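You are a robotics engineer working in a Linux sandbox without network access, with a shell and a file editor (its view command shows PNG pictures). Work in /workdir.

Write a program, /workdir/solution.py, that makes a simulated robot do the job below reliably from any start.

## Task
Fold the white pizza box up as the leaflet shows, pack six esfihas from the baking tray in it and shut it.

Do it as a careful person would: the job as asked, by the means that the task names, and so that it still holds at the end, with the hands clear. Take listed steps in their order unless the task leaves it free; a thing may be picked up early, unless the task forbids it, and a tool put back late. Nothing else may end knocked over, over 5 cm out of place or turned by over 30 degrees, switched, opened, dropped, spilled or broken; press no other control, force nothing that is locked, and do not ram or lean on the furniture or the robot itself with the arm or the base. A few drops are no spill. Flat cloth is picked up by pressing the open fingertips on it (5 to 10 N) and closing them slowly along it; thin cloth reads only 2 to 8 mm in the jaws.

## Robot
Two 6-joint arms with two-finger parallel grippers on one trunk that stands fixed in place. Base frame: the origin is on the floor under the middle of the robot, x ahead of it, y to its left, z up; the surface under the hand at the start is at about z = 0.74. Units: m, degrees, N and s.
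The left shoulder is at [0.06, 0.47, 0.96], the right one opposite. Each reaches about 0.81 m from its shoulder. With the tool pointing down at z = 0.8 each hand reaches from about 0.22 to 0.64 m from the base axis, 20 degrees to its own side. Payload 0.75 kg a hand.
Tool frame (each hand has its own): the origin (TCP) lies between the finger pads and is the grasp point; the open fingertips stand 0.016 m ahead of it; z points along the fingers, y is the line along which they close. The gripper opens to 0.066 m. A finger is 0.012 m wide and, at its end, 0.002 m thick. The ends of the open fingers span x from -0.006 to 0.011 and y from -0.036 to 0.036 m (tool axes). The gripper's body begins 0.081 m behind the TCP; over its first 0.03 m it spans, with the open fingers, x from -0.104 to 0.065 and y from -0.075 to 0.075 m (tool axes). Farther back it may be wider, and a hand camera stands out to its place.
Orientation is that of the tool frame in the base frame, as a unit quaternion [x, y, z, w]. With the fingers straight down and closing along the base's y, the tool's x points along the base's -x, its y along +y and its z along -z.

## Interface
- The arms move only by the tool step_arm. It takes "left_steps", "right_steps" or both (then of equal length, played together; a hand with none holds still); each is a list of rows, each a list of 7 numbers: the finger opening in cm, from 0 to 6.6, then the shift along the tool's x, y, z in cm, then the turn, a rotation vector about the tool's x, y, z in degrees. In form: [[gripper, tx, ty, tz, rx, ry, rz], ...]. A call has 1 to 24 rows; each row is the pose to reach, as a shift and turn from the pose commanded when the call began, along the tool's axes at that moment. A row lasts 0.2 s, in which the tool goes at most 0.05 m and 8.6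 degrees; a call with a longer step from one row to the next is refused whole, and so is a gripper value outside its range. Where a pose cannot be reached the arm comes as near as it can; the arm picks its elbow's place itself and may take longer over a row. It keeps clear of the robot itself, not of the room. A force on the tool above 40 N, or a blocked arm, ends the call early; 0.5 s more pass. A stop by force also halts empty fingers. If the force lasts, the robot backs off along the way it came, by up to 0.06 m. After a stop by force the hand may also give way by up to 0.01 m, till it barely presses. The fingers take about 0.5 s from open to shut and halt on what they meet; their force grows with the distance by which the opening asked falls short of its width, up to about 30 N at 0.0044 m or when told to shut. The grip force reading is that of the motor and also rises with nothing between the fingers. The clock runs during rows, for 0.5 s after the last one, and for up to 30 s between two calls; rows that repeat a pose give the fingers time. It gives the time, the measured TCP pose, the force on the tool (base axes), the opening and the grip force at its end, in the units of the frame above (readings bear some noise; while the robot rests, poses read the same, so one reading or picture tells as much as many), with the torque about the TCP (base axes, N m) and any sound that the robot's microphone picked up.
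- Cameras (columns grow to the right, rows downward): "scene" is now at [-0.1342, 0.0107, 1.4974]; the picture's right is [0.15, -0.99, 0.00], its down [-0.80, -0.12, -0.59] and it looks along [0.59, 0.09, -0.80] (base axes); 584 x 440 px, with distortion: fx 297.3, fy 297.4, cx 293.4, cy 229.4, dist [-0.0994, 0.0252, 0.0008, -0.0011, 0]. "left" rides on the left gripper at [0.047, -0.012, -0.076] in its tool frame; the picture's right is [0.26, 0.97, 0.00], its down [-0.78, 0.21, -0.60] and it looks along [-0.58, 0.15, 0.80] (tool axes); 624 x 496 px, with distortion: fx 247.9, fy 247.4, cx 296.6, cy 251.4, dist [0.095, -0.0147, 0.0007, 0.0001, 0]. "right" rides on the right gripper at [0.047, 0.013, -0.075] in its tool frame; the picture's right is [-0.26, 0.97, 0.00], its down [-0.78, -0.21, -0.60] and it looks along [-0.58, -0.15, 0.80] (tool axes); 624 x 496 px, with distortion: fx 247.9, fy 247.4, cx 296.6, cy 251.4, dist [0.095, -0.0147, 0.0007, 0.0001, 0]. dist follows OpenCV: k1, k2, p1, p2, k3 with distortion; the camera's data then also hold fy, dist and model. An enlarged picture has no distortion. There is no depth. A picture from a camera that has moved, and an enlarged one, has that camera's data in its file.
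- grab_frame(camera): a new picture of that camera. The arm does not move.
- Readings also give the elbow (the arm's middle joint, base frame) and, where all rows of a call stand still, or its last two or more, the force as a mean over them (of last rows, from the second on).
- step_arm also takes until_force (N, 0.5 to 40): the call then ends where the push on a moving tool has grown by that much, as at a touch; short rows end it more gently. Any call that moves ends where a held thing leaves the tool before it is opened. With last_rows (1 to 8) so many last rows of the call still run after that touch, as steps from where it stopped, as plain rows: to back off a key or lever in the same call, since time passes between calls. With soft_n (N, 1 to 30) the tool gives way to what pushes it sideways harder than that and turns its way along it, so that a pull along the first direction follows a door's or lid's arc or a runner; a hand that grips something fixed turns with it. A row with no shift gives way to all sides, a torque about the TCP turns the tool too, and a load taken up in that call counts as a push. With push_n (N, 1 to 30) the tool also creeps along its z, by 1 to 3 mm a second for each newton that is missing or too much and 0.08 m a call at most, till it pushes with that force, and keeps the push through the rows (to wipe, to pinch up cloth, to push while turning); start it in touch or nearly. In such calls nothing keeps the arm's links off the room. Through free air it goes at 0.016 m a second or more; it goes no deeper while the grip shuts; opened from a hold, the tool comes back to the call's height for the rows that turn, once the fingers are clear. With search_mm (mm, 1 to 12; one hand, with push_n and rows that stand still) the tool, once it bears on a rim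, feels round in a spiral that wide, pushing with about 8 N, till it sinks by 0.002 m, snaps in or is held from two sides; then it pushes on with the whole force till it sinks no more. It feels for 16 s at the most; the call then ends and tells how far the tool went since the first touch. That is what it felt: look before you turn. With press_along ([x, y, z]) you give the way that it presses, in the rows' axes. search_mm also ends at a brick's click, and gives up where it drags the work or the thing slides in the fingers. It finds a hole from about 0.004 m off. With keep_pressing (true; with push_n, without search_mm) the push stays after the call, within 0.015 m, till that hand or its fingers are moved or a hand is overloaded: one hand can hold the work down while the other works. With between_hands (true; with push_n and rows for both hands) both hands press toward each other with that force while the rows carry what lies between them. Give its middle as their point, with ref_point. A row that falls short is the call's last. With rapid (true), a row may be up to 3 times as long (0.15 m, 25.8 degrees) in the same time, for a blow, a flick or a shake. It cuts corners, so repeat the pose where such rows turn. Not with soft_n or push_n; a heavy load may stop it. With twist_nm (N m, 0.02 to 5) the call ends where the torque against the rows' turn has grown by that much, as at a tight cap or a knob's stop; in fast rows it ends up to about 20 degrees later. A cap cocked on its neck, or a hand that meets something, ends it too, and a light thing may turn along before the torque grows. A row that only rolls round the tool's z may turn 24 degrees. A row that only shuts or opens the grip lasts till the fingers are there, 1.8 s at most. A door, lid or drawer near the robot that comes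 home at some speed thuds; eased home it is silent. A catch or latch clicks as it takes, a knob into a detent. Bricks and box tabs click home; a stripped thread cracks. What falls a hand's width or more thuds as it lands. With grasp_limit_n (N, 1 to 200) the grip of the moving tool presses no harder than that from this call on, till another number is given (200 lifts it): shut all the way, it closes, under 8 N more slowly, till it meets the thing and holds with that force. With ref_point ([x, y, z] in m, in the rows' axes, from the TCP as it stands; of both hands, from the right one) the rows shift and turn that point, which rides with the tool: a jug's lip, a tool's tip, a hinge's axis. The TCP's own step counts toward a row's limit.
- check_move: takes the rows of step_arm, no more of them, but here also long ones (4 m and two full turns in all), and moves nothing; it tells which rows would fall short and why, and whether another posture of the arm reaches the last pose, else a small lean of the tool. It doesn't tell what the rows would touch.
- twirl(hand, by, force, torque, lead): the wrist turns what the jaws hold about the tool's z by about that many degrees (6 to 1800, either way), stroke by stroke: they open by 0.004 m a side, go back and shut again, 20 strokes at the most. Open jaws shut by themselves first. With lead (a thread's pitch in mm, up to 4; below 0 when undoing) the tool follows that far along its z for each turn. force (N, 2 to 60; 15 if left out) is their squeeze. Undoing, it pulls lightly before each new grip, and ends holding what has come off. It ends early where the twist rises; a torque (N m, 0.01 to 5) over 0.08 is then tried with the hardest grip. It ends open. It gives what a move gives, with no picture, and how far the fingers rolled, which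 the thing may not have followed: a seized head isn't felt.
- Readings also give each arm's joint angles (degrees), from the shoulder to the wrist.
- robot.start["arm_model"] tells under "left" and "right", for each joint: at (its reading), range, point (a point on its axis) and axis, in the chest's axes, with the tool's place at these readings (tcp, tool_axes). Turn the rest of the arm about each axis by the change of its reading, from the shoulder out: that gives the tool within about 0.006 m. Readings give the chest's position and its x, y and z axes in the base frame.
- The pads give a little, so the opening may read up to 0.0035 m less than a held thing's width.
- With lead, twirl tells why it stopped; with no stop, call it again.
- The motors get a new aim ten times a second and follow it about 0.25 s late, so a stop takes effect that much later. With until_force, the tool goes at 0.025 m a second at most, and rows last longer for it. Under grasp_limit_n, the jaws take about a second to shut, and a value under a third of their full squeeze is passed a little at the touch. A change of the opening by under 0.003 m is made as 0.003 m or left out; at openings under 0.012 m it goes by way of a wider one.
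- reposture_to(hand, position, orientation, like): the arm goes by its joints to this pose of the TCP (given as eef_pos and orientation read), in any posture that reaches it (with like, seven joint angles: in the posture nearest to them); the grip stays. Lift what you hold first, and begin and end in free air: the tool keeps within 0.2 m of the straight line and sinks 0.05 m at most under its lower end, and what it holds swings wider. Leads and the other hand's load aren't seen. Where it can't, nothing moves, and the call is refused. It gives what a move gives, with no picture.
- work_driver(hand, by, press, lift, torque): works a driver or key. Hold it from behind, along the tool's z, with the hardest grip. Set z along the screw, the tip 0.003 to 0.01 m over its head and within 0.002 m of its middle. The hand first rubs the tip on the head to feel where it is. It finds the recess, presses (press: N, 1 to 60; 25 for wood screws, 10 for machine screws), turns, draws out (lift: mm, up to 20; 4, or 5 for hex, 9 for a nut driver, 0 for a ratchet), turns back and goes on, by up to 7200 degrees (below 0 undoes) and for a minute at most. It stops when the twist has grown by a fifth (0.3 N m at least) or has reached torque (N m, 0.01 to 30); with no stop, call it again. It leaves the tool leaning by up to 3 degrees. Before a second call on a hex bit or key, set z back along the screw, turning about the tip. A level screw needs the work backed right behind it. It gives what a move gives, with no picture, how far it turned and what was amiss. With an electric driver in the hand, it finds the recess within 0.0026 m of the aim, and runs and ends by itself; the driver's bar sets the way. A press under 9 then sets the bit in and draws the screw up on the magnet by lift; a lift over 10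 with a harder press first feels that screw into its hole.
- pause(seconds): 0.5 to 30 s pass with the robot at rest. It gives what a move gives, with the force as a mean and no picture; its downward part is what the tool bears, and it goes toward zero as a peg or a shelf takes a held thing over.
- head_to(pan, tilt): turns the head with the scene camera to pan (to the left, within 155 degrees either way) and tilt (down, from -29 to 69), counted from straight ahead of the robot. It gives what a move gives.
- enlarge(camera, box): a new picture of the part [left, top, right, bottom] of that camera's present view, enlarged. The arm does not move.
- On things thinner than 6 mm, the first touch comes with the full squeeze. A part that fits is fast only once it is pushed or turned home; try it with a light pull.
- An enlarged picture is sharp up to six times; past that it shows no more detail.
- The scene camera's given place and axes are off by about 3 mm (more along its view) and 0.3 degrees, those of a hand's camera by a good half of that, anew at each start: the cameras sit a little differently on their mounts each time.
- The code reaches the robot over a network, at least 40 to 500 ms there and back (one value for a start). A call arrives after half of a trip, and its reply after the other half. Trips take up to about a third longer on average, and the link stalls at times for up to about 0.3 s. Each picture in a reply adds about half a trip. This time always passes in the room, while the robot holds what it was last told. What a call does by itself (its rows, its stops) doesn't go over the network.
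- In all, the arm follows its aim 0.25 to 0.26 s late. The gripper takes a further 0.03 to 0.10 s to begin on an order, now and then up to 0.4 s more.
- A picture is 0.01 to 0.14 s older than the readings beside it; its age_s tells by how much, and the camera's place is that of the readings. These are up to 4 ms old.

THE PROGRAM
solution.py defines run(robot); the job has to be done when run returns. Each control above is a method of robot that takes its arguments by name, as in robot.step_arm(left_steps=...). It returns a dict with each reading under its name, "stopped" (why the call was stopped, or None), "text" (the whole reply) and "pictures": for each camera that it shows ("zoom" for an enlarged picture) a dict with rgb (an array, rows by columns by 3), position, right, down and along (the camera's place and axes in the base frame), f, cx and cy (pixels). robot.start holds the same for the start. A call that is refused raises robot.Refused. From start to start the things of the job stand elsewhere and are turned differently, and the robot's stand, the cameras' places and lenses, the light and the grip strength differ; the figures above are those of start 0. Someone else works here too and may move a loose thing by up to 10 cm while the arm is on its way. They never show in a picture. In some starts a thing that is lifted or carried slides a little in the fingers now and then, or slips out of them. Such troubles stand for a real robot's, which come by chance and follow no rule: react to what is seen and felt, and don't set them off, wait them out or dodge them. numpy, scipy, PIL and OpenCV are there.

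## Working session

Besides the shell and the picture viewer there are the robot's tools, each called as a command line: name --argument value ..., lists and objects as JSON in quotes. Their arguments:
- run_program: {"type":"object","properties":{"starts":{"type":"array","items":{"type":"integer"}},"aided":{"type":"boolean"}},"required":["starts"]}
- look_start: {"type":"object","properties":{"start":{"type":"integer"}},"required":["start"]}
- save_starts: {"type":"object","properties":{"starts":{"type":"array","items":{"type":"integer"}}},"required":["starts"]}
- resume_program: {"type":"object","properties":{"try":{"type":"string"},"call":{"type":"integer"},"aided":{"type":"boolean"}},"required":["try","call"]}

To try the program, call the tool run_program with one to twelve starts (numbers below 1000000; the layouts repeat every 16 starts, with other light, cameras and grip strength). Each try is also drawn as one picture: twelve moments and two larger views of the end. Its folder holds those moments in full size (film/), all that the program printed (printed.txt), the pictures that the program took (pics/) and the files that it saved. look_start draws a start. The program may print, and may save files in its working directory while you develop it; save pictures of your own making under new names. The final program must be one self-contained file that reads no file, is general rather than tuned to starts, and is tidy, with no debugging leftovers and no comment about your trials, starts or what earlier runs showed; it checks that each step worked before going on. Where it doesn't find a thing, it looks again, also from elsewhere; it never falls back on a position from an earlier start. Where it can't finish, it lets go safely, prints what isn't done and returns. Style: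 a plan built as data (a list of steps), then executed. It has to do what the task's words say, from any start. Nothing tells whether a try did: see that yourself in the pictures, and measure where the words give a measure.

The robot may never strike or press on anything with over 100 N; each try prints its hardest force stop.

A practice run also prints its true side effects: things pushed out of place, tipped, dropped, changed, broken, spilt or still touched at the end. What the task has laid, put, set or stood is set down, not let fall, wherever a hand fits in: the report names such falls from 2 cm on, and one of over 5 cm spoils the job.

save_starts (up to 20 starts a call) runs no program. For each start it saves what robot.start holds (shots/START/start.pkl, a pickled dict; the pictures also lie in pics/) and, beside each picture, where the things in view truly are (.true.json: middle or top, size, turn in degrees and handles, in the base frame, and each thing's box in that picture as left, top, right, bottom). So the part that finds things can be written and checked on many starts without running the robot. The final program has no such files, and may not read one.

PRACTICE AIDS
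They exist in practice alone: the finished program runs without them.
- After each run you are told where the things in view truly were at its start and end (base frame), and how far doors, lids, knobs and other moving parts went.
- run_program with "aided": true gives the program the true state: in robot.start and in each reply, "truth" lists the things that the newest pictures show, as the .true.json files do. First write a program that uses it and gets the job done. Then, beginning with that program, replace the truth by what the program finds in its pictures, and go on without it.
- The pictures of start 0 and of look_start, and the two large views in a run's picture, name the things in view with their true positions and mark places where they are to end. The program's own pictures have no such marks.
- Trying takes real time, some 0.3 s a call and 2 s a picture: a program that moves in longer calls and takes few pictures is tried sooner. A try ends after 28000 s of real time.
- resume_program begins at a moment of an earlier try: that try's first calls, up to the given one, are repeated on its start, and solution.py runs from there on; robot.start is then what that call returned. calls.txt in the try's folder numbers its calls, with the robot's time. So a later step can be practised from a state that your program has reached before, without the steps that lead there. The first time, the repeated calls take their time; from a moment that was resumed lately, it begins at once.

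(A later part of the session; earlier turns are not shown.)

run_program --starts '[100,97,204,205,206,207,211,213,215,217,218,219]' --aided true

```text
start 100: the program ran to its end; ended at 2249 s after 1151 calls; force stops 2, the hardest at 42 N; side effects: none; picture: runs/128_start100/film.png
truly, at the start (base frame, m): white pizza box middle [0.323, 0.258, 0.741], turned 1.0 degrees; esfiha middle [0.312, -0.054, 0.753], turned -141.0 degrees; white pizza box inside top [0.323, 0.26, 0.743], turned 1.0 degrees; esfiha middle [0.281, -0.215, 0.753], turned 59.0 degrees; esfiha middle [0.361, -0.231, 0.753], turned 9.0 degrees; esfiha middle [0.393, -0.07, 0.753], turned 169.0 degrees; esfiha middle [0.377, -0.15, 0.753], turned -91.0 degrees; esfiha middle [0.297, -0.134, 0.753], turned -41.0 degrees; white pizza box front wall middle [0.325, 0.13, 0.741], turned to -0.0 degrees (shut 90.0, open 0.0); white pizza box wall top middle [0.325, 0.105, 0.741], turned to 0.0 degrees (shut 90.0, open 0.0); white pizza box inner wall middle [0.325, 0.08, 0.741], turned to 0.0 degrees (shut 90.0, open 0.0); white pizza box right front ear middle [0.448, 0.129, 0.741], turned to 0.0 degrees (shut 90.0, open 0.0); white pizza box left front ear middle [0.202, 0.126, 0.741], turned to 0.0 degrees (shut 90.0, open 0.0); white pizza box right side middle [0.446, 0.26, 0.741], turned to 0.0 degrees (shut 90.0, open 0.0); white pizza box left side middle [0.2, 0.256, 0.741], turned to 0.0 degrees (shut 90.0, open 0.0); baking tray middle [0.337, -0.142, 0.744], turned 169.0 degrees
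truly, at the end (base frame, m): white pizza box middle [0.369, 0.129, 0.741], turned -10.0 degrees; esfiha middle [0.416, 0.191, 0.752], turned -172.0 degrees; white pizza box inside top [0.369, 0.131, 0.743], turned -10.0 degrees; esfiha middle [0.337, 0.2, 0.752], turned 133.0 degrees; esfiha middle [0.416, 0.133, 0.752], turned -68.0 degrees; esfiha middle [0.338, 0.14, 0.752], turned -75.0 degrees; esfiha middle [0.394, 0.074, 0.752], turned 69.0 degrees; esfiha middle [0.315, 0.078, 0.752], turned 35.0 degrees
truly, parts that move: white pizza box front wall turns from 90 (shut) to 0 (open) degrees: -0 at the start, -0.8 to 94.9 on the way, 89.4 at the end; white pizza box wall top turns from 90 (shut) to 0 (open) degrees: 0 at the start, -0.2 to 97.6 on the way, 93.8 at the end; white pizza box inner wall turns from 90 (shut) to 0 (open) degrees: 0 at the start, 0 to 110.2 on the way, 85.4 at the end; white pizza box right front ear turns from 90 (shut) to 0 (open) degrees: 0 at the start, -22 to 144.4 on the way, 89.6 at the end; white pizza box left front ear turns from 90 (shut) to 0 (open) degrees: 0 at the start, -26.2 to 144.5 on the way, 89.5 at the end; white pizza box right side turns from 90 (shut) to 0 (open) degrees: 0 at the start, -0.1 to 146.6 on the way, 90.2 at the end; white pizza box left side turns from 90 (shut) to 0 (open) degrees: 0 at the start, -0.1 to 148 on the way, 89.9 at the end; white pizza box back wall turns from 90 (shut) to 0 (open) degrees: -0 at the start, -0.7 to 90.6 on the way, 87.2 at the end
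done calls 1147 real 2221 fw=89 wt=94 iw=85 ffe=90 nfe=90 fs=90 ns=90 bw=87 l=95 fW=94 f=85 nW=94 fbe=83 nbe=89

start 97: the program ran to its end; ended at 1761 s after 1044 calls; force stops 0; side effects: none; picture: runs/128_start97/film.png
truly, at the start (base frame, m): white pizza box middle [0.351, 0.308, 0.741], turned -6.0 degrees; esfiha middle [0.427, -0.12, 0.753], turned 131.0 degrees; white pizza box inside top [0.351, 0.31, 0.743], turned -6.0 degrees; esfiha middle [0.467, -0.049, 0.753], turned 81.0 degrees; esfiha middle [0.324, 0.031, 0.753], turned -119.0 degrees; esfiha middle [0.356, -0.08, 0.753], turned 31.0 degrees; esfiha middle [0.284, -0.04, 0.753], turned -69.0 degrees; esfiha middle [0.396, -0.009, 0.753], turned -19.0 degrees; baking tray middle [0.376, -0.044, 0.744], turned -119.0 degrees; white pizza box wall top middle [0.336, 0.156, 0.741], turned to 0.0 degrees (shut 90.0, open 0.0); white pizza box front wall middle [0.338, 0.181, 0.741], turned to -0.0 degrees (shut 90.0, open 0.0); white pizza box inner wall middle [0.333, 0.132, 0.741], turned to 0.0 degrees (shut 90.0, open 0.0); white pizza box left front ear middle [0.216, 0.191, 0.741], turned to 0.0 degrees (shut 90.0, open 0.0); white pizza box right front ear middle [0.46, 0.166, 0.741], turned to 0.0 degrees (shut 90.0, open 0.0); white pizza box left side middle [0.228, 0.32, 0.741], turned to 0.0 degrees (shut 90.0, open 0.0); white pizza box right side middle [0.474, 0.296, 0.741], turned to 0.0 degrees (shut 90.0, open 0.0)
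truly, at the end (base frame, m): white pizza box middle [0.344, 0.235, 0.741], turned -5.0 degrees; esfiha middle [0.385, 0.299, 0.752], turned -151.0 degrees; white pizza box inside top [0.344, 0.236, 0.743], turned -5.0 degrees; esfiha middle [0.305, 0.306, 0.752], turned -55.0 degrees; esfiha middle [0.39, 0.24, 0.752], turned -102.0 degrees; esfiha middle [0.315, 0.25, 0.752], turned 42.0 degrees; esfiha middle [0.375, 0.181, 0.752], turned 2.0 degrees; esfiha middle [0.296, 0.18, 0.752], turned 118.0 degrees; white pizza box back wall middle [0.354, 0.342, 0.763], turned to 87.2 degrees (shut 90.0, open 0.0); white pizza box right back ear middle [0.43, 0.331, 0.763], turned to 89.3 degrees (shut 90.0, open 0.0)
truly, parts that move: white pizza box wall top turns from 90 (shut) to 0 (open) degrees: 0 at the start, -0.2 to 97.9 on the way, 93.9 at the end; white pizza box front wall turns from 90 (shut) to 0 (open) degrees: -0 at the start, -0.4 to 95.2 on the way, 89.4 at the end; white pizza box inner wall turns from 90 (shut) to 0 (open) degrees: 0 at the start, 0 to 110.2 on the way, 85.3 at the end; white pizza box left front ear turns from 90 (shut) to 0 (open) degrees: 0 at the start, -24.6 to 145.8 on the way, 89.6 at the end; white pizza box right front ear turns from 90 (shut) to 0 (open) degrees: 0 at the start, -16.9 to 141.2 on the way, 89.5 at the end; white pizza box left side turns from 90 (shut) to 0 (open) degrees: 0 at the start, -0.1 to 147.6 on the way, 89.7 at the end; white pizza box right side turns from 90 (shut) to 0 (open) degrees: 0 at the start, -0.1 to 144.1 on the way, 89.7 at the end; white pizza box lid turns from 90 (shut) to 0 (open) degrees: 0 at the start, -3.9 to 94.7 on the way, 94.7 at the end
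done calls 1041 real 1851 wt=94 fw=89 iw=85 nfe=90 ffe=90 ns=90 fs=90 l=95 nW=93 bw=87 f=85 fW=95 nbe=89 fbe=89

start 204: the program ran to its end; ended at 1824 s after 1126 calls; force stops 0; side effects: none; picture: runs/128_start204/film.png
truly, at the start (base frame, m): white pizza box middle [0.394, 0.186, 0.741], turned 6.0 degrees; esfiha middle [0.449, -0.221, 0.753], turned -120.0 degrees; white pizza box inside top [0.394, 0.188, 0.743], turned 6.0 degrees; esfiha middle [0.502, -0.158, 0.753], turned 140.0 degrees; esfiha middle [0.396, -0.283, 0.753], turned -20.0 degrees; esfiha middle [0.334, -0.23, 0.753], turned 30.0 degrees; esfiha middle [0.387, -0.168, 0.753], turned -70.0 degrees; esfiha middle [0.44, -0.105, 0.753], turned -170.0 degrees; baking tray middle [0.418, -0.194, 0.744], turned 140.0 degrees; white pizza box left front ear middle [0.285, 0.044, 0.741], turned to 0.0 degrees (shut 90.0, open 0.0); white pizza box left side middle [0.271, 0.173, 0.741], turned to 0.0 degrees (shut 90.0, open 0.0); white pizza box front wall middle [0.407, 0.058, 0.741], turned to -0.0 degrees (shut 90.0, open 0.0); white pizza box wall top middle [0.409, 0.034, 0.741], turned to 0.0 degrees (shut 90.0, open 0.0); white pizza box inner wall middle [0.412, 0.009, 0.741], turned to 0.0 degrees (shut 90.0, open 0.0); white pizza box left back ear middle [0.258, 0.3, 0.741], turned to 0.0 degrees (shut 90.0, open 0.0); white pizza box right front ear middle [0.529, 0.069, 0.741], turned to 0.0 degrees (shut 90.0, open 0.0)
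truly, at the end (base frame, m): white pizza box middle [0.341, 0.075, 0.741], turned -11.0 degrees; esfiha middle [0.386, 0.133, 0.752], turned -147.0 degrees; white pizza box inside top [0.341, 0.076, 0.743], turned -11.0 degrees; esfiha middle [0.309, 0.143, 0.752], turned 171.0 degrees; esfiha middle [0.385, 0.068, 0.752], turned -55.0 degrees; esfiha middle [0.309, 0.081, 0.752], turned -88.0 degrees; esfiha middle [0.362, 0.013, 0.752], turned 46.0 degrees; esfiha middle [0.288, 0.026, 0.752], turned 15.0 degrees
truly, parts that move: white pizza box left front ear turns from 90 (shut) to 0 (open) degrees: 0 at the start, -18.2 to 148.2 on the way, 89.5 at the end; white pizza box left side turns from 90 (shut) to 0 (open) degrees: 0 at the start, -0.1 to 144.4 on the way, 89.7 at the end; white pizza box front wall turns from 90 (shut) to 0 (open) degrees: -0 at the start, -0.6 to 96.1 on the way, 89.4 at the end; white pizza box wall top turns from 90 (shut) to 0 (open) degrees: 0 at the start, 0 to 97.8 on the way, 93.8 at the end; white pizza box inner wall turns from 90 (shut) to 0 (open) degrees: 0 at the start, 0 to 110 on the way, 85.4 at the end; white pizza box left back ear turns from 90 (shut) to 0 (open) degrees: 0 at the start, -17.1 to 155.9 on the way, 89.3 at the end; white pizza box right front ear turns from 90 (shut) to 0 (open) degrees: 0 at the start, -12.8 to 145.5 on the way, 89.6 at the end; white pizza box back wall turns from 90 (shut) to 0 (open) degrees: -0 at the start, -0.6 to 90.6 on the way, 87.2 at the end
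done calls 1123 real 2017 nfe=90 ns=90 fw=89 wt=94 iw=85 nbe=89 ffe=90 bw=87 f=85 l=95 fW=93 nW=93 fbe=89 fs=90

start 205: the program ran to its end; ended at 1585 s after 1034 calls; force stops 1, the hardest at 40 N; side effects: none; picture: runs/128_start205/film.png
truly, at the start (base frame, m): white pizza box middle [0.417, 0.166, 0.741], turned 18.0 degrees; esfiha middle [0.422, -0.139, 0.753], turned -148.0 degrees; white pizza box inside top [0.417, 0.168, 0.743], turned 18.0 degrees; esfiha middle [0.311, -0.173, 0.753], turned -98.0 degrees; esfiha middle [0.456, -0.25, 0.753], turned 62.0 degrees; esfiha middle [0.384, -0.211, 0.753], turned 162.0 degrees; esfiha middle [0.494, -0.177, 0.753], turned 112.0 degrees; esfiha middle [0.35, -0.1, 0.753], turned -48.0 degrees; baking tray middle [0.403, -0.175, 0.744], turned 62.0 degrees; white pizza box left side middle [0.3, 0.129, 0.741], turned to 0.0 degrees (shut 90.0, open 0.0); white pizza box left front ear middle [0.34, 0.005, 0.741], turned to 0.0 degrees (shut 90.0, open 0.0); white pizza box front wall middle [0.456, 0.044, 0.741], turned to -0.0 degrees (shut 90.0, open 0.0); white pizza box wall top middle [0.464, 0.02, 0.741], turned to 0.0 degrees (shut 90.0, open 0.0); white pizza box left back ear middle [0.261, 0.25, 0.741], turned to 0.0 degrees (shut 90.0, open 0.0); white pizza box inner wall middle [0.471, -0.003, 0.741], turned to 0.0 degrees (shut 90.0, open 0.0); white pizza box back wall middle [0.378, 0.288, 0.741], turned to -0.0 degrees (shut 90.0, open 0.0)
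truly, at the end (base frame, m): white pizza box middle [0.36, 0.08, 0.741], turned -10.0 degrees; esfiha middle [0.405, 0.138, 0.752], turned -79.0 degrees; white pizza box inside top [0.361, 0.082, 0.743], turned -10.0 degrees; esfiha middle [0.328, 0.15, 0.752], turned -132.0 degrees; esfiha middle [0.407, 0.076, 0.752], turned -91.0 degrees; esfiha middle [0.33, 0.087, 0.752], turned 142.0 degrees; esfiha middle [0.384, 0.016, 0.752], turned 180.0 degrees; esfiha middle [0.308, 0.033, 0.752], turned 96.0 degrees
truly, parts that move: white pizza box left side turns from 90 (shut) to 0 (open) degrees: 0 at the start, -0.1 to 146.9 on the way, 89.7 at the end; white pizza box left front ear turns from 90 (shut) to 0 (open) degrees: 0 at the start, -22.8 to 148.1 on the way, 89.5 at the end; white pizza box front wall turns from 90 (shut) to 0 (open) degrees: -0 at the start, -0.5 to 96 on the way, 89.3 at the end; white pizza box wall top turns from 90 (shut) to 0 (open) degrees: 0 at the start, 0 to 97.3 on the way, 93.8 at the end; white pizza box left back ear turns from 90 (shut) to 0 (open) degrees: 0 at the start, -22.4 to 156.2 on the way, 89.3 at the end; white pizza box inner wall turns from 90 (shut) to 0 (open) degrees: 0 at the start, 0 to 110.2 on the way, 85.4 at the end; white pizza box back wall turns from 90 (shut) to 0 (open) degrees: -0 at the start, -0.4 to 90.6 on the way, 87.2 at the end; white pizza box lid flap turns from 90 (shut) to 0 (open) degrees: 0 at the start, 0 to 108.3 on the way, 84.7 at the end
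done calls 1031 real 1799 ns=90 nfe=90 fw=89 wt=94 nbe=89 iw=85 bw=87 f=85 fW=93 l=95 nW=92 fbe=84 fs=90 ffe=90

start 206: the program ran to its end; ended at 1674 s after 1080 calls; force stops 1, the hardest at 40 N; side effects: none; picture: runs/128_start206/film.png
truly, at the start (base frame, m): white pizza box middle [0.425, 0.347, 0.741], turned -17.0 degrees; esfiha middle [0.369, -0.063, 0.753], turned 24.0 degrees; white pizza box inside top [0.425, 0.348, 0.743], turned -17.0 degrees; esfiha middle [0.29, -0.083, 0.753], turned -76.0 degrees; esfiha middle [0.449, -0.043, 0.753], turned 124.0 degrees; esfiha middle [0.31, -0.163, 0.753], turned -26.0 degrees; esfiha middle [0.469, -0.123, 0.753], turned 174.0 degrees; esfiha middle [0.389, -0.143, 0.753], turned 74.0 degrees; white pizza box inner wall middle [0.374, 0.176, 0.741], turned to 0.0 degrees (shut 90.0, open 0.0); white pizza box wall top middle [0.381, 0.2, 0.741], turned to 0.0 degrees (shut 90.0, open 0.0); white pizza box front wall middle [0.388, 0.224, 0.741], turned to -0.0 degrees (shut 90.0, open 0.0); white pizza box left front ear middle [0.27, 0.257, 0.741], turned to 0.0 degrees (shut 90.0, open 0.0); white pizza box right front ear middle [0.505, 0.187, 0.741], turned to 0.0 degrees (shut 90.0, open 0.0); baking tray middle [0.379, -0.103, 0.744], turned -76.0 degrees; white pizza box left side middle [0.306, 0.382, 0.741], turned to 0.0 degrees (shut 90.0, open 0.0); white pizza box right side middle [0.543, 0.312, 0.741], turned to 0.0 degrees (shut 90.0, open 0.0)
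truly, at the end (base frame, m): white pizza box middle [0.355, 0.14, 0.741], turned -10.0 degrees; esfiha middle [0.4, 0.198, 0.752], turned -12.0 degrees; white pizza box inside top [0.355, 0.141, 0.743], turned -10.0 degrees; esfiha middle [0.323, 0.213, 0.752], turned -104.0 degrees; esfiha middle [0.401, 0.138, 0.752], turned 82.0 degrees; esfiha middle [0.325, 0.151, 0.752], turned -168.0 degrees; esfiha middle [0.378, 0.081, 0.752], turned 89.0 degrees; esfiha middle [0.302, 0.093, 0.752], turned -11.0 degrees
truly, parts that move: white pizza box inner wall turns from 90 (shut) to 0 (open) degrees: 0 at the start, 0 to 110.1 on the way, 85.3 at the end; white pizza box wall top turns from 90 (shut) to 0 (open) degrees: 0 at the start, -0.2 to 97.8 on the way, 93.9 at the end; white pizza box front wall turns from 90 (shut) to 0 (open) degrees: -0 at the start, -0.2 to 94.6 on the way, 89.4 at the end; white pizza box left front ear turns from 90 (shut) to 0 (open) degrees: 0 at the start, -15.8 to 146.7 on the way, 89.5 at the end; white pizza box right front ear turns from 90 (shut) to 0 (open) degrees: 0 at the start, -20.3 to 144.2 on the way, 89.5 at the end; white pizza box left side turns from 90 (shut) to 0 (open) degrees: 0 at the start, -0.2 to 144.5 on the way, 89.9 at the end; white pizza box right side turns from 90 (shut) to 0 (open) degrees: 0 at the start, -0.1 to 145.4 on the way, 89.8 at the end; white pizza box left back ear turns from 90 (shut) to 0 (open) degrees: 0 at the start, -16.7 to 156.5 on the way, 89.3 at the end
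done calls 1078 real 1898 iw=85 wt=94 fw=89 nfe=90 ffe=90 ns=90 fs=90 nbe=89 nW=93 bw=87 l=95 f=85 fbe=89 fW=91

start 207: the program ran to its end; ended at 1600 s after 1035 calls; force stops 0; side effects: none; picture: runs/128_start207/film.png
truly, at the start (base frame, m): white pizza box middle [0.407, 0.169, 0.741], turned 23.0 degrees; esfiha middle [0.392, -0.329, 0.753], turned 33.0 degrees; white pizza box inside top [0.407, 0.171, 0.743], turned 23.0 degrees; esfiha middle [0.313, -0.304, 0.753], turned -17.0 degrees; esfiha middle [0.338, -0.226, 0.753], turned 83.0 degrees; esfiha middle [0.44, -0.172, 0.753], turned -127.0 degrees; esfiha middle [0.416, -0.25, 0.753], turned 133.0 degrees; esfiha middle [0.362, -0.148, 0.753], turned -177.0 degrees; white pizza box left front ear middle [0.344, 0.002, 0.741], turned to 0.0 degrees (shut 90.0, open 0.0); white pizza box front wall middle [0.456, 0.05, 0.741], turned to -0.0 degrees (shut 90.0, open 0.0); white pizza box wall top middle [0.466, 0.028, 0.741], turned to 0.0 degrees (shut 90.0, open 0.0); white pizza box inner wall middle [0.475, 0.005, 0.741], turned to 0.0 degrees (shut 90.0, open 0.0); white pizza box left side middle [0.293, 0.122, 0.741], turned to 0.0 degrees (shut 90.0, open 0.0); baking tray middle [0.377, -0.238, 0.744], turned -17.0 degrees; white pizza box right front ear middle [0.571, 0.096, 0.741], turned to 0.0 degrees (shut 90.0, open 0.0); white pizza box left back ear middle [0.245, 0.24, 0.741], turned to 0.0 degrees (shut 90.0, open 0.0)
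truly, at the end (base frame, m): white pizza box middle [0.347, 0.032, 0.741], turned -10.0 degrees; esfiha middle [0.391, 0.092, 0.752], turned -164.0 degrees; white pizza box inside top [0.347, 0.034, 0.743], turned -10.0 degrees; esfiha middle [0.313, 0.103, 0.752], turned -98.0 degrees; esfiha middle [0.392, 0.03, 0.752], turned 99.0 degrees; esfiha middle [0.315, 0.041, 0.752], turned 167.0 degrees; esfiha middle [0.368, -0.031, 0.752], turned 5.0 degrees; esfiha middle [0.293, -0.014, 0.752], turned 72.0 degrees
truly, parts that move: white pizza box left front ear turns from 90 (shut) to 0 (open) degrees: 0 at the start, -19.5 to 146.9 on the way, 89.6 at the end; white pizza box front wall turns from 90 (shut) to 0 (open) degrees: -0 at the start, -0 to 94.8 on the way, 89.3 at the end; white pizza box wall top turns from 90 (shut) to 0 (open) degrees: 0 at the start, 0 to 97.1 on the way, 93.8 at the end; white pizza box inner wall turns from 90 (shut) to 0 (open) degrees: 0 at the start, 0 to 109 on the way, 85.4 at the end; white pizza box left side turns from 90 (shut) to 0 (open) degrees: 0 at the start, -0.1 to 145.6 on the way, 89.8 at the end; white pizza box right front ear turns from 90 (shut) to 0 (open) degrees: 0 at the start, -12.1 to 140.3 on the way, 89.5 at the end; white pizza box left back ear turns from 90 (shut) to 0 (open) degrees: 0 at the start, -20.6 to 155.9 on the way, 81.5 at the end; white pizza box lid flap turns from 90 (shut) to 0 (open) degrees: 0 at the start, 0 to 105.2 on the way, 84.7 at the end
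done calls 1033 real 1807 nfe=90 fw=89 wt=94 iw=85 ns=90 ffe=90 nbe=82 f=85 fW=92 l=95 fbe=89 bw=87 fs=90 nW=92

start 211: the program ran to its end; ended at 1692 s after 1055 calls; force stops 0; side effects: none; picture: runs/128_start211/film.png
truly, at the start (base frame, m): white pizza box middle [0.367, 0.194, 0.741], turned 2.0 degrees; esfiha middle [0.345, -0.242, 0.753], turned -33.0 degrees; white pizza box inside top [0.367, 0.195, 0.743], turned 2.0 degrees; esfiha middle [0.335, -0.16, 0.753], turned -83.0 degrees; esfiha middle [0.426, -0.232, 0.753], turned 67.0 degrees; esfiha middle [0.498, -0.141, 0.753], turned 117.0 degrees; esfiha middle [0.508, -0.222, 0.753], turned 167.0 degrees; esfiha middle [0.416, -0.151, 0.753], turned 17.0 degrees; baking tray middle [0.421, -0.191, 0.744], turned -83.0 degrees; white pizza box left front ear middle [0.248, 0.059, 0.741], turned to 0.0 degrees (shut 90.0, open 0.0); white pizza box wall top middle [0.372, 0.041, 0.741], turned to 0.0 degrees (shut 90.0, open 0.0); white pizza box inner wall middle [0.373, 0.016, 0.741], turned to 0.0 degrees (shut 90.0, open 0.0); white pizza box front wall middle [0.371, 0.065, 0.741], turned to -0.0 degrees (shut 90.0, open 0.0); white pizza box left side middle [0.244, 0.189, 0.741], turned to 0.0 degrees (shut 90.0, open 0.0); white pizza box right front ear middle [0.494, 0.067, 0.741], turned to 0.0 degrees (shut 90.0, open 0.0); white pizza box right side middle [0.49, 0.198, 0.741], turned to 0.0 degrees (shut 90.0, open 0.0)
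truly, at the end (base frame, m): white pizza box middle [0.365, 0.038, 0.741], turned -10.0 degrees; esfiha middle [0.407, 0.093, 0.752], turned 134.0 degrees; white pizza box inside top [0.365, 0.039, 0.743], turned -10.0 degrees; esfiha middle [0.334, 0.112, 0.752], turned -68.0 degrees; esfiha middle [0.409, 0.031, 0.752], turned 30.0 degrees; esfiha middle [0.331, 0.042, 0.752], turned -162.0 degrees; esfiha middle [0.384, -0.029, 0.752], turned 78.0 degrees; esfiha middle [0.308, -0.014, 0.752], turned -13.0 degrees
truly, parts that move: white pizza box left front ear turns from 90 (shut) to 0 (open) degrees: 0 at the start, -3.7 to 147 on the way, 89.6 at the end; white pizza box wall top turns from 90 (shut) to 0 (open) degrees: 0 at the start, -0.2 to 98 on the way, 93.9 at the end; white pizza box inner wall turns from 90 (shut) to 0 (open) degrees: 0 at the start, 0 to 109.5 on the way, 85.2 at the end; white pizza box front wall turns from 90 (shut) to 0 (open) degrees: -0 at the start, -0.5 to 95.3 on the way, 89.3 at the end; white pizza box left side turns from 90 (shut) to 0 (open) degrees: 0 at the start, -0.1 to 137.5 on the way, 89.7 at the end; white pizza box right front ear turns from 90 (shut) to 0 (open) degrees: 0 at the start, -18 to 142.1 on the way, 89.5 at the end; white pizza box right side turns from 90 (shut) to 0 (open) degrees: 0 at the start, -0.1 to 144.4 on the way, 89.7 at the end; white pizza box lid flap turns from 90 (shut) to 0 (open) degrees: 0 at the start, 0 to 106.5 on the way, 84.8 at the end
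done calls 1053 real 1971 nfe=90 wt=94 iw=85 fw=89 ns=90 ffe=90 fs=90 f=85 l=95 fW=91 nW=92 bw=87 fbe=87 nbe=89

start 213: the program ran to its end; ended at 1767 s after 1068 calls; force stops 0; side effects: none; picture: runs/128_start213/film.png
truly, at the start (base frame, m): white pizza box middle [0.481, 0.239, 0.741], turned -4.0 degrees; esfiha middle [0.495, -0.109, 0.753], turned -127.0 degrees; white pizza box inside top [0.481, 0.241, 0.743], turned -4.0 degrees; esfiha middle [0.576, -0.273, 0.753], turned 123.0 degrees; esfiha middle [0.511, -0.224, 0.753], turned 23.0 degrees; esfiha middle [0.446, -0.174, 0.753], turned -77.0 degrees; esfiha middle [0.56, -0.158, 0.753], turned -27.0 degrees; esfiha middle [0.626, -0.208, 0.753], turned 73.0 degrees; white pizza box left front ear middle [0.35, 0.117, 0.741], turned to 0.0 degrees (shut 90.0, open 0.0); white pizza box left side middle [0.358, 0.247, 0.741], turned to 0.0 degrees (shut 90.0, open 0.0); baking tray middle [0.536, -0.191, 0.744], turned -127.0 degrees; white pizza box front wall middle [0.473, 0.111, 0.741], turned to -0.0 degrees (shut 90.0, open 0.0); white pizza box wall top middle [0.471, 0.087, 0.741], turned to 0.0 degrees (shut 90.0, open 0.0); white pizza box inner wall middle [0.469, 0.062, 0.741], turned to 0.0 degrees (shut 90.0, open 0.0); white pizza box left back ear middle [0.366, 0.375, 0.741], turned to 0.0 degrees (shut 90.0, open 0.0); white pizza box right front ear middle [0.595, 0.102, 0.741], turned to 0.0 degrees (shut 90.0, open 0.0)
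truly, at the end (base frame, m): white pizza box middle [0.388, 0.061, 0.741], turned -15.0 degrees; esfiha middle [0.438, 0.114, 0.752], turned -112.0 degrees; white pizza box inside top [0.388, 0.063, 0.743], turned -15.0 degrees; esfiha middle [0.362, 0.134, 0.752], turned -3.0 degrees; esfiha middle [0.434, 0.051, 0.752], turned -61.0 degrees; esfiha middle [0.36, 0.072, 0.752], turned 109.0 degrees; esfiha middle [0.407, -0.005, 0.752], turned 47.0 degrees; esfiha middle [0.332, 0.016, 0.752], turned 163.0 degrees
truly, parts that move: white pizza box left front ear turns from 90 (shut) to 0 (open) degrees: 0 at the start, -23.5 to 146.9 on the way, 89.5 at the end; white pizza box left side turns from 90 (shut) to 0 (open) degrees: 0 at the start, -0.6 to 147.2 on the way, 89.7 at the end; white pizza box front wall turns from 90 (shut) to 0 (open) degrees: -0 at the start, -0.2 to 93.7 on the way, 89.3 at the end; white pizza box wall top turns from 90 (shut) to 0 (open) degrees: 0 at the start, -0.2 to 98 on the way, 93.4 at the end; white pizza box inner wall turns from 90 (shut) to 0 (open) degrees: 0 at the start, 0 to 108.8 on the way, 85.8 at the end; white pizza box left back ear turns from 90 (shut) to 0 (open) degrees: 0 at the start, -24.6 to 155.2 on the way, 89.3 at the end; white pizza box right front ear turns from 90 (shut) to 0 (open) degrees: 0 at the start, -11.5 to 143 on the way, 89.6 at the end; white pizza box back wall turns from 90 (shut) to 0 (open) degrees: -0 at the start, -0.6 to 90.6 on the way, 87.2 at the end
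done calls 1066 real 1983 nfe=90 ns=90 fw=89 wt=93 iw=86 nbe=89 ffe=90 bw=87 nW=93 l=95 f=85 fbe=89 fs=91 fW=92

start 215: the program ran to its end; ended at 1966 s after 1094 calls; force stops 0; side effects: none; picture: runs/128_start215/film.png
truly, at the start (base frame, m): white pizza box middle [0.38, 0.38, 0.741], turned -2.0 degrees; esfiha middle [0.404, -0.109, 0.753], turned 115.0 degrees; white pizza box inside top [0.38, 0.382, 0.743], turned -2.0 degrees; esfiha middle [0.452, -0.042, 0.753], turned -145.0 degrees; esfiha middle [0.29, -0.128, 0.753], turned -35.0 degrees; esfiha middle [0.385, 0.005, 0.753], turned 165.0 degrees; esfiha middle [0.337, -0.062, 0.753], turned 65.0 degrees; esfiha middle [0.357, -0.176, 0.753], turned 15.0 degrees; baking tray middle [0.371, -0.085, 0.744], turned -35.0 degrees; white pizza box wall top middle [0.373, 0.227, 0.741], turned to 0.0 degrees (shut 90.0, open 0.0); white pizza box front wall middle [0.374, 0.252, 0.741], turned to -0.0 degrees (shut 90.0, open 0.0); white pizza box inner wall middle [0.372, 0.202, 0.741], turned to 0.0 degrees (shut 90.0, open 0.0); white pizza box left front ear middle [0.251, 0.255, 0.741], turned to 0.0 degrees (shut 90.0, open 0.0); white pizza box right front ear middle [0.497, 0.245, 0.741], turned to 0.0 degrees (shut 90.0, open 0.0); white pizza box left side middle [0.257, 0.385, 0.741], turned to 0.0 degrees (shut 90.0, open 0.0); white pizza box right side middle [0.503, 0.375, 0.741], turned to 0.0 degrees (shut 90.0, open 0.0)
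truly, at the end (base frame, m): white pizza box middle [0.339, 0.189, 0.741], turned 1.0 degrees; esfiha middle [0.371, 0.259, 0.752], turned 136.0 degrees; white pizza box inside top [0.339, 0.191, 0.743], turned 1.0 degrees; esfiha middle [0.293, 0.258, 0.752], turned 44.0 degrees; esfiha middle [0.384, 0.2, 0.752], turned -178.0 degrees; esfiha middle [0.307, 0.2, 0.752], turned -50.0 degrees; esfiha middle [0.372, 0.135, 0.752], turned 140.0 degrees; esfiha middle [0.299, 0.134, 0.752], turned 40.0 degrees; white pizza box back wall middle [0.336, 0.297, 0.763], turned to 87.2 degrees (shut 90.0, open 0.0); white pizza box right back ear middle [0.414, 0.295, 0.763], turned to 89.3 degrees (shut 90.0, open 0.0)
truly, parts that move: white pizza box wall top turns from 90 (shut) to 0 (open) degrees: 0 at the start, -0.2 to 98 on the way, 92.6 at the end; white pizza box front wall turns from 90 (shut) to 0 (open) degrees: -0 at the start, -0.7 to 94.6 on the way, 89.3 at the end; white pizza box inner wall turns from 90 (shut) to 0 (open) degrees: 0 at the start, 0 to 109.2 on the way, 86.4 at the end; white pizza box left front ear turns from 90 (shut) to 0 (open) degrees: 0 at the start, -23.6 to 146.9 on the way, 89.5 at the end; white pizza box right front ear turns from 90 (shut) to 0 (open) degrees: 0 at the start, -20.6 to 144.3 on the way, 89.5 at the end; white pizza box left side turns from 90 (shut) to 0 (open) degrees: 0 at the start, -0.1 to 146.8 on the way, 89.6 at the end; white pizza box right side turns from 90 (shut) to 0 (open) degrees: 0 at the start, -0.1 to 145.6 on the way, 89.5 at the end; white pizza box back wall turns from 90 (shut) to 0 (open) degrees: -0 at the start, -0.2 to 90.6 on the way, 87.2 at the end
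done calls 1090 real 2058 wt=93 fw=89 iw=86 nfe=90 ffe=90 ns=90 fs=90 bw=87 l=95 nbe=89 nW=94 fbe=89 fW=94 f=85

start 217: the program ran to its end; ended at 1915 s after 964 calls; force stops 0; side effects: none; picture: runs/128_start217/film.png
truly, at the start (base frame, m): white pizza box middle [0.346, 0.139, 0.741], turned 24.0 degrees; esfiha middle [0.461, -0.22, 0.753], turned -56.0 degrees; white pizza box inside top [0.345, 0.14, 0.743], turned 24.0 degrees; esfiha middle [0.522, -0.121, 0.753], turned -106.0 degrees; esfiha middle [0.541, -0.201, 0.753], turned -156.0 degrees; esfiha middle [0.621, -0.182, 0.753], turned 104.0 degrees; esfiha middle [0.442, -0.141, 0.753], turned -6.0 degrees; esfiha middle [0.601, -0.102, 0.753], turned 154.0 degrees; baking tray middle [0.531, -0.161, 0.744], turned 104.0 degrees; white pizza box left side middle [0.234, 0.088, 0.741], turned to 0.0 degrees (shut 90.0, open 0.0); white pizza box front wall middle [0.399, 0.022, 0.741], turned to -0.0 degrees (shut 90.0, open 0.0); white pizza box back wall middle [0.294, 0.256, 0.741], turned to -0.0 degrees (shut 90.0, open 0.0); white pizza box right side middle [0.458, 0.189, 0.741], turned to 0.0 degrees (shut 90.0, open 0.0); white pizza box wall top middle [0.409, -0.001, 0.741], turned to 0.0 degrees (shut 90.0, open 0.0); white pizza box left front ear middle [0.287, -0.03, 0.741], turned to 0.0 degrees (shut 90.0, open 0.0); white pizza box inner wall middle [0.419, -0.023, 0.741], turned to 0.0 degrees (shut 90.0, open 0.0)
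truly, at the end (base frame, m): white pizza box middle [0.342, 0.035, 0.741], turned -6.0 degrees; esfiha middle [0.382, 0.098, 0.752], turned -175.0 degrees; white pizza box inside top [0.342, 0.036, 0.743], turned -6.0 degrees; esfiha middle [0.305, 0.104, 0.752], turned -77.0 degrees; esfiha middle [0.385, 0.034, 0.752], turned 11.0 degrees; esfiha middle [0.311, 0.043, 0.752], turned 141.0 degrees; esfiha middle [0.368, -0.026, 0.752], turned -130.0 degrees; esfiha middle [0.291, -0.019, 0.752], turned -25.0 degrees
truly, parts that move: white pizza box left side turns from 90 (shut) to 0 (open) degrees: 0 at the start, -0.1 to 145.5 on the way, 89.8 at the end; white pizza box front wall turns from 90 (shut) to 0 (open) degrees: -0 at the start, -0 to 94.9 on the way, 89.3 at the end; white pizza box back wall turns from 90 (shut) to 0 (open) degrees: -0 at the start, -0.4 to 90.6 on the way, 87.2 at the end; white pizza box right side turns from 90 (shut) to 0 (open) degrees: 0 at the start, -0.1 to 141.8 on the way, 89.8 at the end; white pizza box wall top turns from 90 (shut) to 0 (open) degrees: 0 at the start, -0.1 to 97.9 on the way, 93.8 at the end; white pizza box left front ear turns from 90 (shut) to 0 (open) degrees: 0 at the start, -19.6 to 148 on the way, 89.6 at the end; white pizza box inner wall turns from 90 (shut) to 0 (open) degrees: 0 at the start, 0 to 110 on the way, 85.4 at the end; white pizza box right front ear turns from 90 (shut) to 0 (open) degrees: 0 at the start, -10.5 to 143.4 on the way, 89.5 at the end
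done calls 962 real 1975 ns=90 fw=89 bw=87 fs=90 wt=94 nfe=90 iw=85 ffe=90 fW=95 f=85 l=95 fbe=89 nbe=89 nW=94

start 218: the program ran to its end; ended at 1747 s after 1028 calls; force stops 0; side effects: none; picture: runs/128_start218/film.png
truly, at the start (base frame, m): white pizza box middle [0.441, 0.244, 0.741], turned 13.0 degrees; esfiha middle [0.54, -0.136, 0.753], turned -135.0 degrees; white pizza box inside top [0.441, 0.246, 0.743], turned 13.0 degrees; esfiha middle [0.431, -0.175, 0.753], turned 75.0 degrees; esfiha middle [0.47, -0.284, 0.753], turned 25.0 degrees; esfiha middle [0.396, -0.249, 0.753], turned -25.0 degrees; esfiha middle [0.505, -0.21, 0.753], turned 125.0 degrees; esfiha middle [0.466, -0.101, 0.753], turned 175.0 degrees; white pizza box left front ear middle [0.352, 0.089, 0.741], turned to 0.0 degrees (shut 90.0, open 0.0); white pizza box left side middle [0.321, 0.216, 0.741], turned to 0.0 degrees (shut 90.0, open 0.0); white pizza box front wall middle [0.471, 0.12, 0.741], turned to -0.0 degrees (shut 90.0, open 0.0); white pizza box wall top middle [0.477, 0.095, 0.741], turned to 0.0 degrees (shut 90.0, open 0.0); baking tray middle [0.468, -0.193, 0.744], turned -25.0 degrees; white pizza box inner wall middle [0.482, 0.072, 0.741], turned to 0.0 degrees (shut 90.0, open 0.0); white pizza box left back ear middle [0.292, 0.34, 0.741], turned to 0.0 degrees (shut 90.0, open 0.0); white pizza box right front ear middle [0.591, 0.146, 0.741], turned to 0.0 degrees (shut 90.0, open 0.0)
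truly, at the end (base frame, m): white pizza box middle [0.355, 0.075, 0.741], turned -9.0 degrees; esfiha middle [0.399, 0.134, 0.752], turned -171.0 degrees; white pizza box inside top [0.355, 0.077, 0.743], turned -9.0 degrees; esfiha middle [0.324, 0.141, 0.752], turned -113.0 degrees; esfiha middle [0.4, 0.069, 0.752], turned 94.0 degrees; esfiha middle [0.326, 0.083, 0.752], turned 159.0 degrees; esfiha middle [0.378, 0.011, 0.752], turned -1.0 degrees; esfiha middle [0.303, 0.025, 0.752], turned 65.0 degrees
truly, parts that move: white pizza box left front ear turns from 90 (shut) to 0 (open) degrees: 0 at the start, -19.1 to 147.1 on the way, 89.5 at the end; white pizza box left side turns from 90 (shut) to 0 (open) degrees: 0 at the start, -0.1 to 145 on the way, 89.7 at the end; white pizza box front wall turns from 90 (shut) to 0 (open) degrees: -0 at the start, -0.3 to 96 on the way, 89.4 at the end; white pizza box wall top turns from 90 (shut) to 0 (open) degrees: 0 at the start, -0.2 to 97.9 on the way, 93.9 at the end; white pizza box inner wall turns from 90 (shut) to 0 (open) degrees: 0 at the start, 0 to 110.3 on the way, 85.2 at the end; white pizza box left back ear turns from 90 (shut) to 0 (open) degrees: 0 at the start, -18.4 to 155.7 on the way, 89.3 at the end; white pizza box right front ear turns from 90 (shut) to 0 (open) degrees: 0 at the start, -7.3 to 144.5 on the way, 89.6 at the end; white pizza box back wall turns from 90 (shut) to 0 (open) degrees: -0 at the start, -0.2 to 90.6 on the way, 87.2 at the end
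done calls 1026 real 1866 nfe=90 ns=90 fw=89 wt=94 iw=85 nbe=89 ffe=90 bw=87 f=85 l=95 nW=93 fW=92 fbe=89 fs=91

start 219: the program ran to its end; ended at 1359 s after 830 calls; force stops 9, the hardest at 60 N; side effects: none; picture: runs/128_start219/film.png
truly, at the start (base frame, m): white pizza box middle [0.372, 0.282, 0.741], turned 9.0 degrees; esfiha middle [0.408, -0.184, 0.753], turned 60.0 degrees; white pizza box inside top [0.372, 0.283, 0.743], turned 9.0 degrees; esfiha middle [0.379, -0.022, 0.753], turned -100.0 degrees; esfiha middle [0.327, -0.198, 0.753], turned 10.0 degrees; esfiha middle [0.313, -0.118, 0.753], turned 110.0 degrees; esfiha middle [0.299, -0.037, 0.753], turned -150.0 degrees; esfiha middle [0.394, -0.103, 0.753], turned 160.0 degrees; baking tray middle [0.353, -0.11, 0.744], turned 10.0 degrees; white pizza box front wall middle [0.392, 0.155, 0.741], turned to -0.0 degrees (shut 90.0, open 0.0); white pizza box wall top middle [0.396, 0.13, 0.741], turned to 0.0 degrees (shut 90.0, open 0.0); white pizza box inner wall middle [0.4, 0.106, 0.741], turned to 0.0 degrees (shut 90.0, open 0.0); white pizza box left front ear middle [0.271, 0.134, 0.741], turned to 0.0 degrees (shut 90.0, open 0.0); white pizza box right front ear middle [0.514, 0.172, 0.741], turned to 0.0 degrees (shut 90.0, open 0.0); white pizza box left side middle [0.251, 0.263, 0.741], turned to 0.0 degrees (shut 90.0, open 0.0); white pizza box right side middle [0.494, 0.301, 0.741], turned to 0.0 degrees (shut 90.0, open 0.0)
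truly, at the end (base frame, m): white pizza box middle [0.413, 0.53, 0.742], turned 2.0 degrees; esfiha middle [0.408, -0.184, 0.753], turned 60.0 degrees; white pizza box inside top [0.413, 0.532, 0.743], turned 2.0 degrees; esfiha middle [0.379, -0.022, 0.753], turned -100.0 degrees; esfiha middle [0.327, -0.198, 0.753], turned 10.0 degrees; esfiha middle [0.313, -0.118, 0.753], turned 110.0 degrees; esfiha middle [0.299, -0.037, 0.753], turned -150.0 degrees; esfiha middle [0.394, -0.103, 0.753], turned 160.0 degrees; white pizza box inner wall middle [0.416, 0.415, 0.791], turned to 69.8 degrees (shut 90.0, open 0.0); white pizza box left side middle [0.309, 0.527, 0.763], turned to 83.7 degrees (shut 90.0, open 0.0); white pizza box left back ear middle [0.33, 0.635, 0.765], turned to 80.9 degrees (shut 90.0, open 0.0); white pizza box left front ear middle [0.339, 0.421, 0.766], turned to 82.2 degrees (shut 90.0, open 0.0); white pizza box wall top middle [0.417, 0.397, 0.779], turned to 32.2 degrees (shut 90.0, open 0.0); white pizza box right back ear middle [0.49, 0.638, 0.766], turned to 84.6 degrees (shut 90.0, open 0.0); white pizza box front wall middle [0.417, 0.41, 0.758], turned to 51.4 degrees (shut 90.0, open 0.0); white pizza box right side middle [0.517, 0.534, 0.763], turned to 82.4 degrees (shut 90.0, open 0.0)
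truly, parts that move: white pizza box front wall turns from 90 (shut) to 0 (open) degrees: -0 at the start, -4 to 93.7 on the way, 51.4 at the end; white pizza box wall top turns from 90 (shut) to 0 (open) degrees: 0 at the start, -0.1 to 59 on the way, 32.2 at the end; white pizza box inner wall turns from 90 (shut) to 0 (open) degrees: 0 at the start, 0 to 122.9 on the way, 69.8 at the end; white pizza box left front ear turns from 90 (shut) to 0 (open) degrees: 0 at the start, -21.5 to 141.2 on the way, 82.2 at the end; white pizza box right front ear turns from 90 (shut) to 0 (open) degrees: 0 at the start, -11.8 to 140.4 on the way, 81.1 at the end; white pizza box left side turns from 90 (shut) to 0 (open) degrees: 0 at the start, -0.1 to 146.6 on the way, 83.7 at the end; white pizza box right side turns from 90 (shut) to 0 (open) degrees: 0 at the start, -0.1 to 142 on the way, 82.4 at the end; white pizza box back wall turns from 90 (shut) to 0 (open) degrees: -0 at the start, -9 to 5.6 on the way, -0.2 at the end
done calls 826 real 1502 fw=51 wt=32 iw=70 nfe=82 ffe=81 ns=84 fs=82 fbe=85 nbe=81
```

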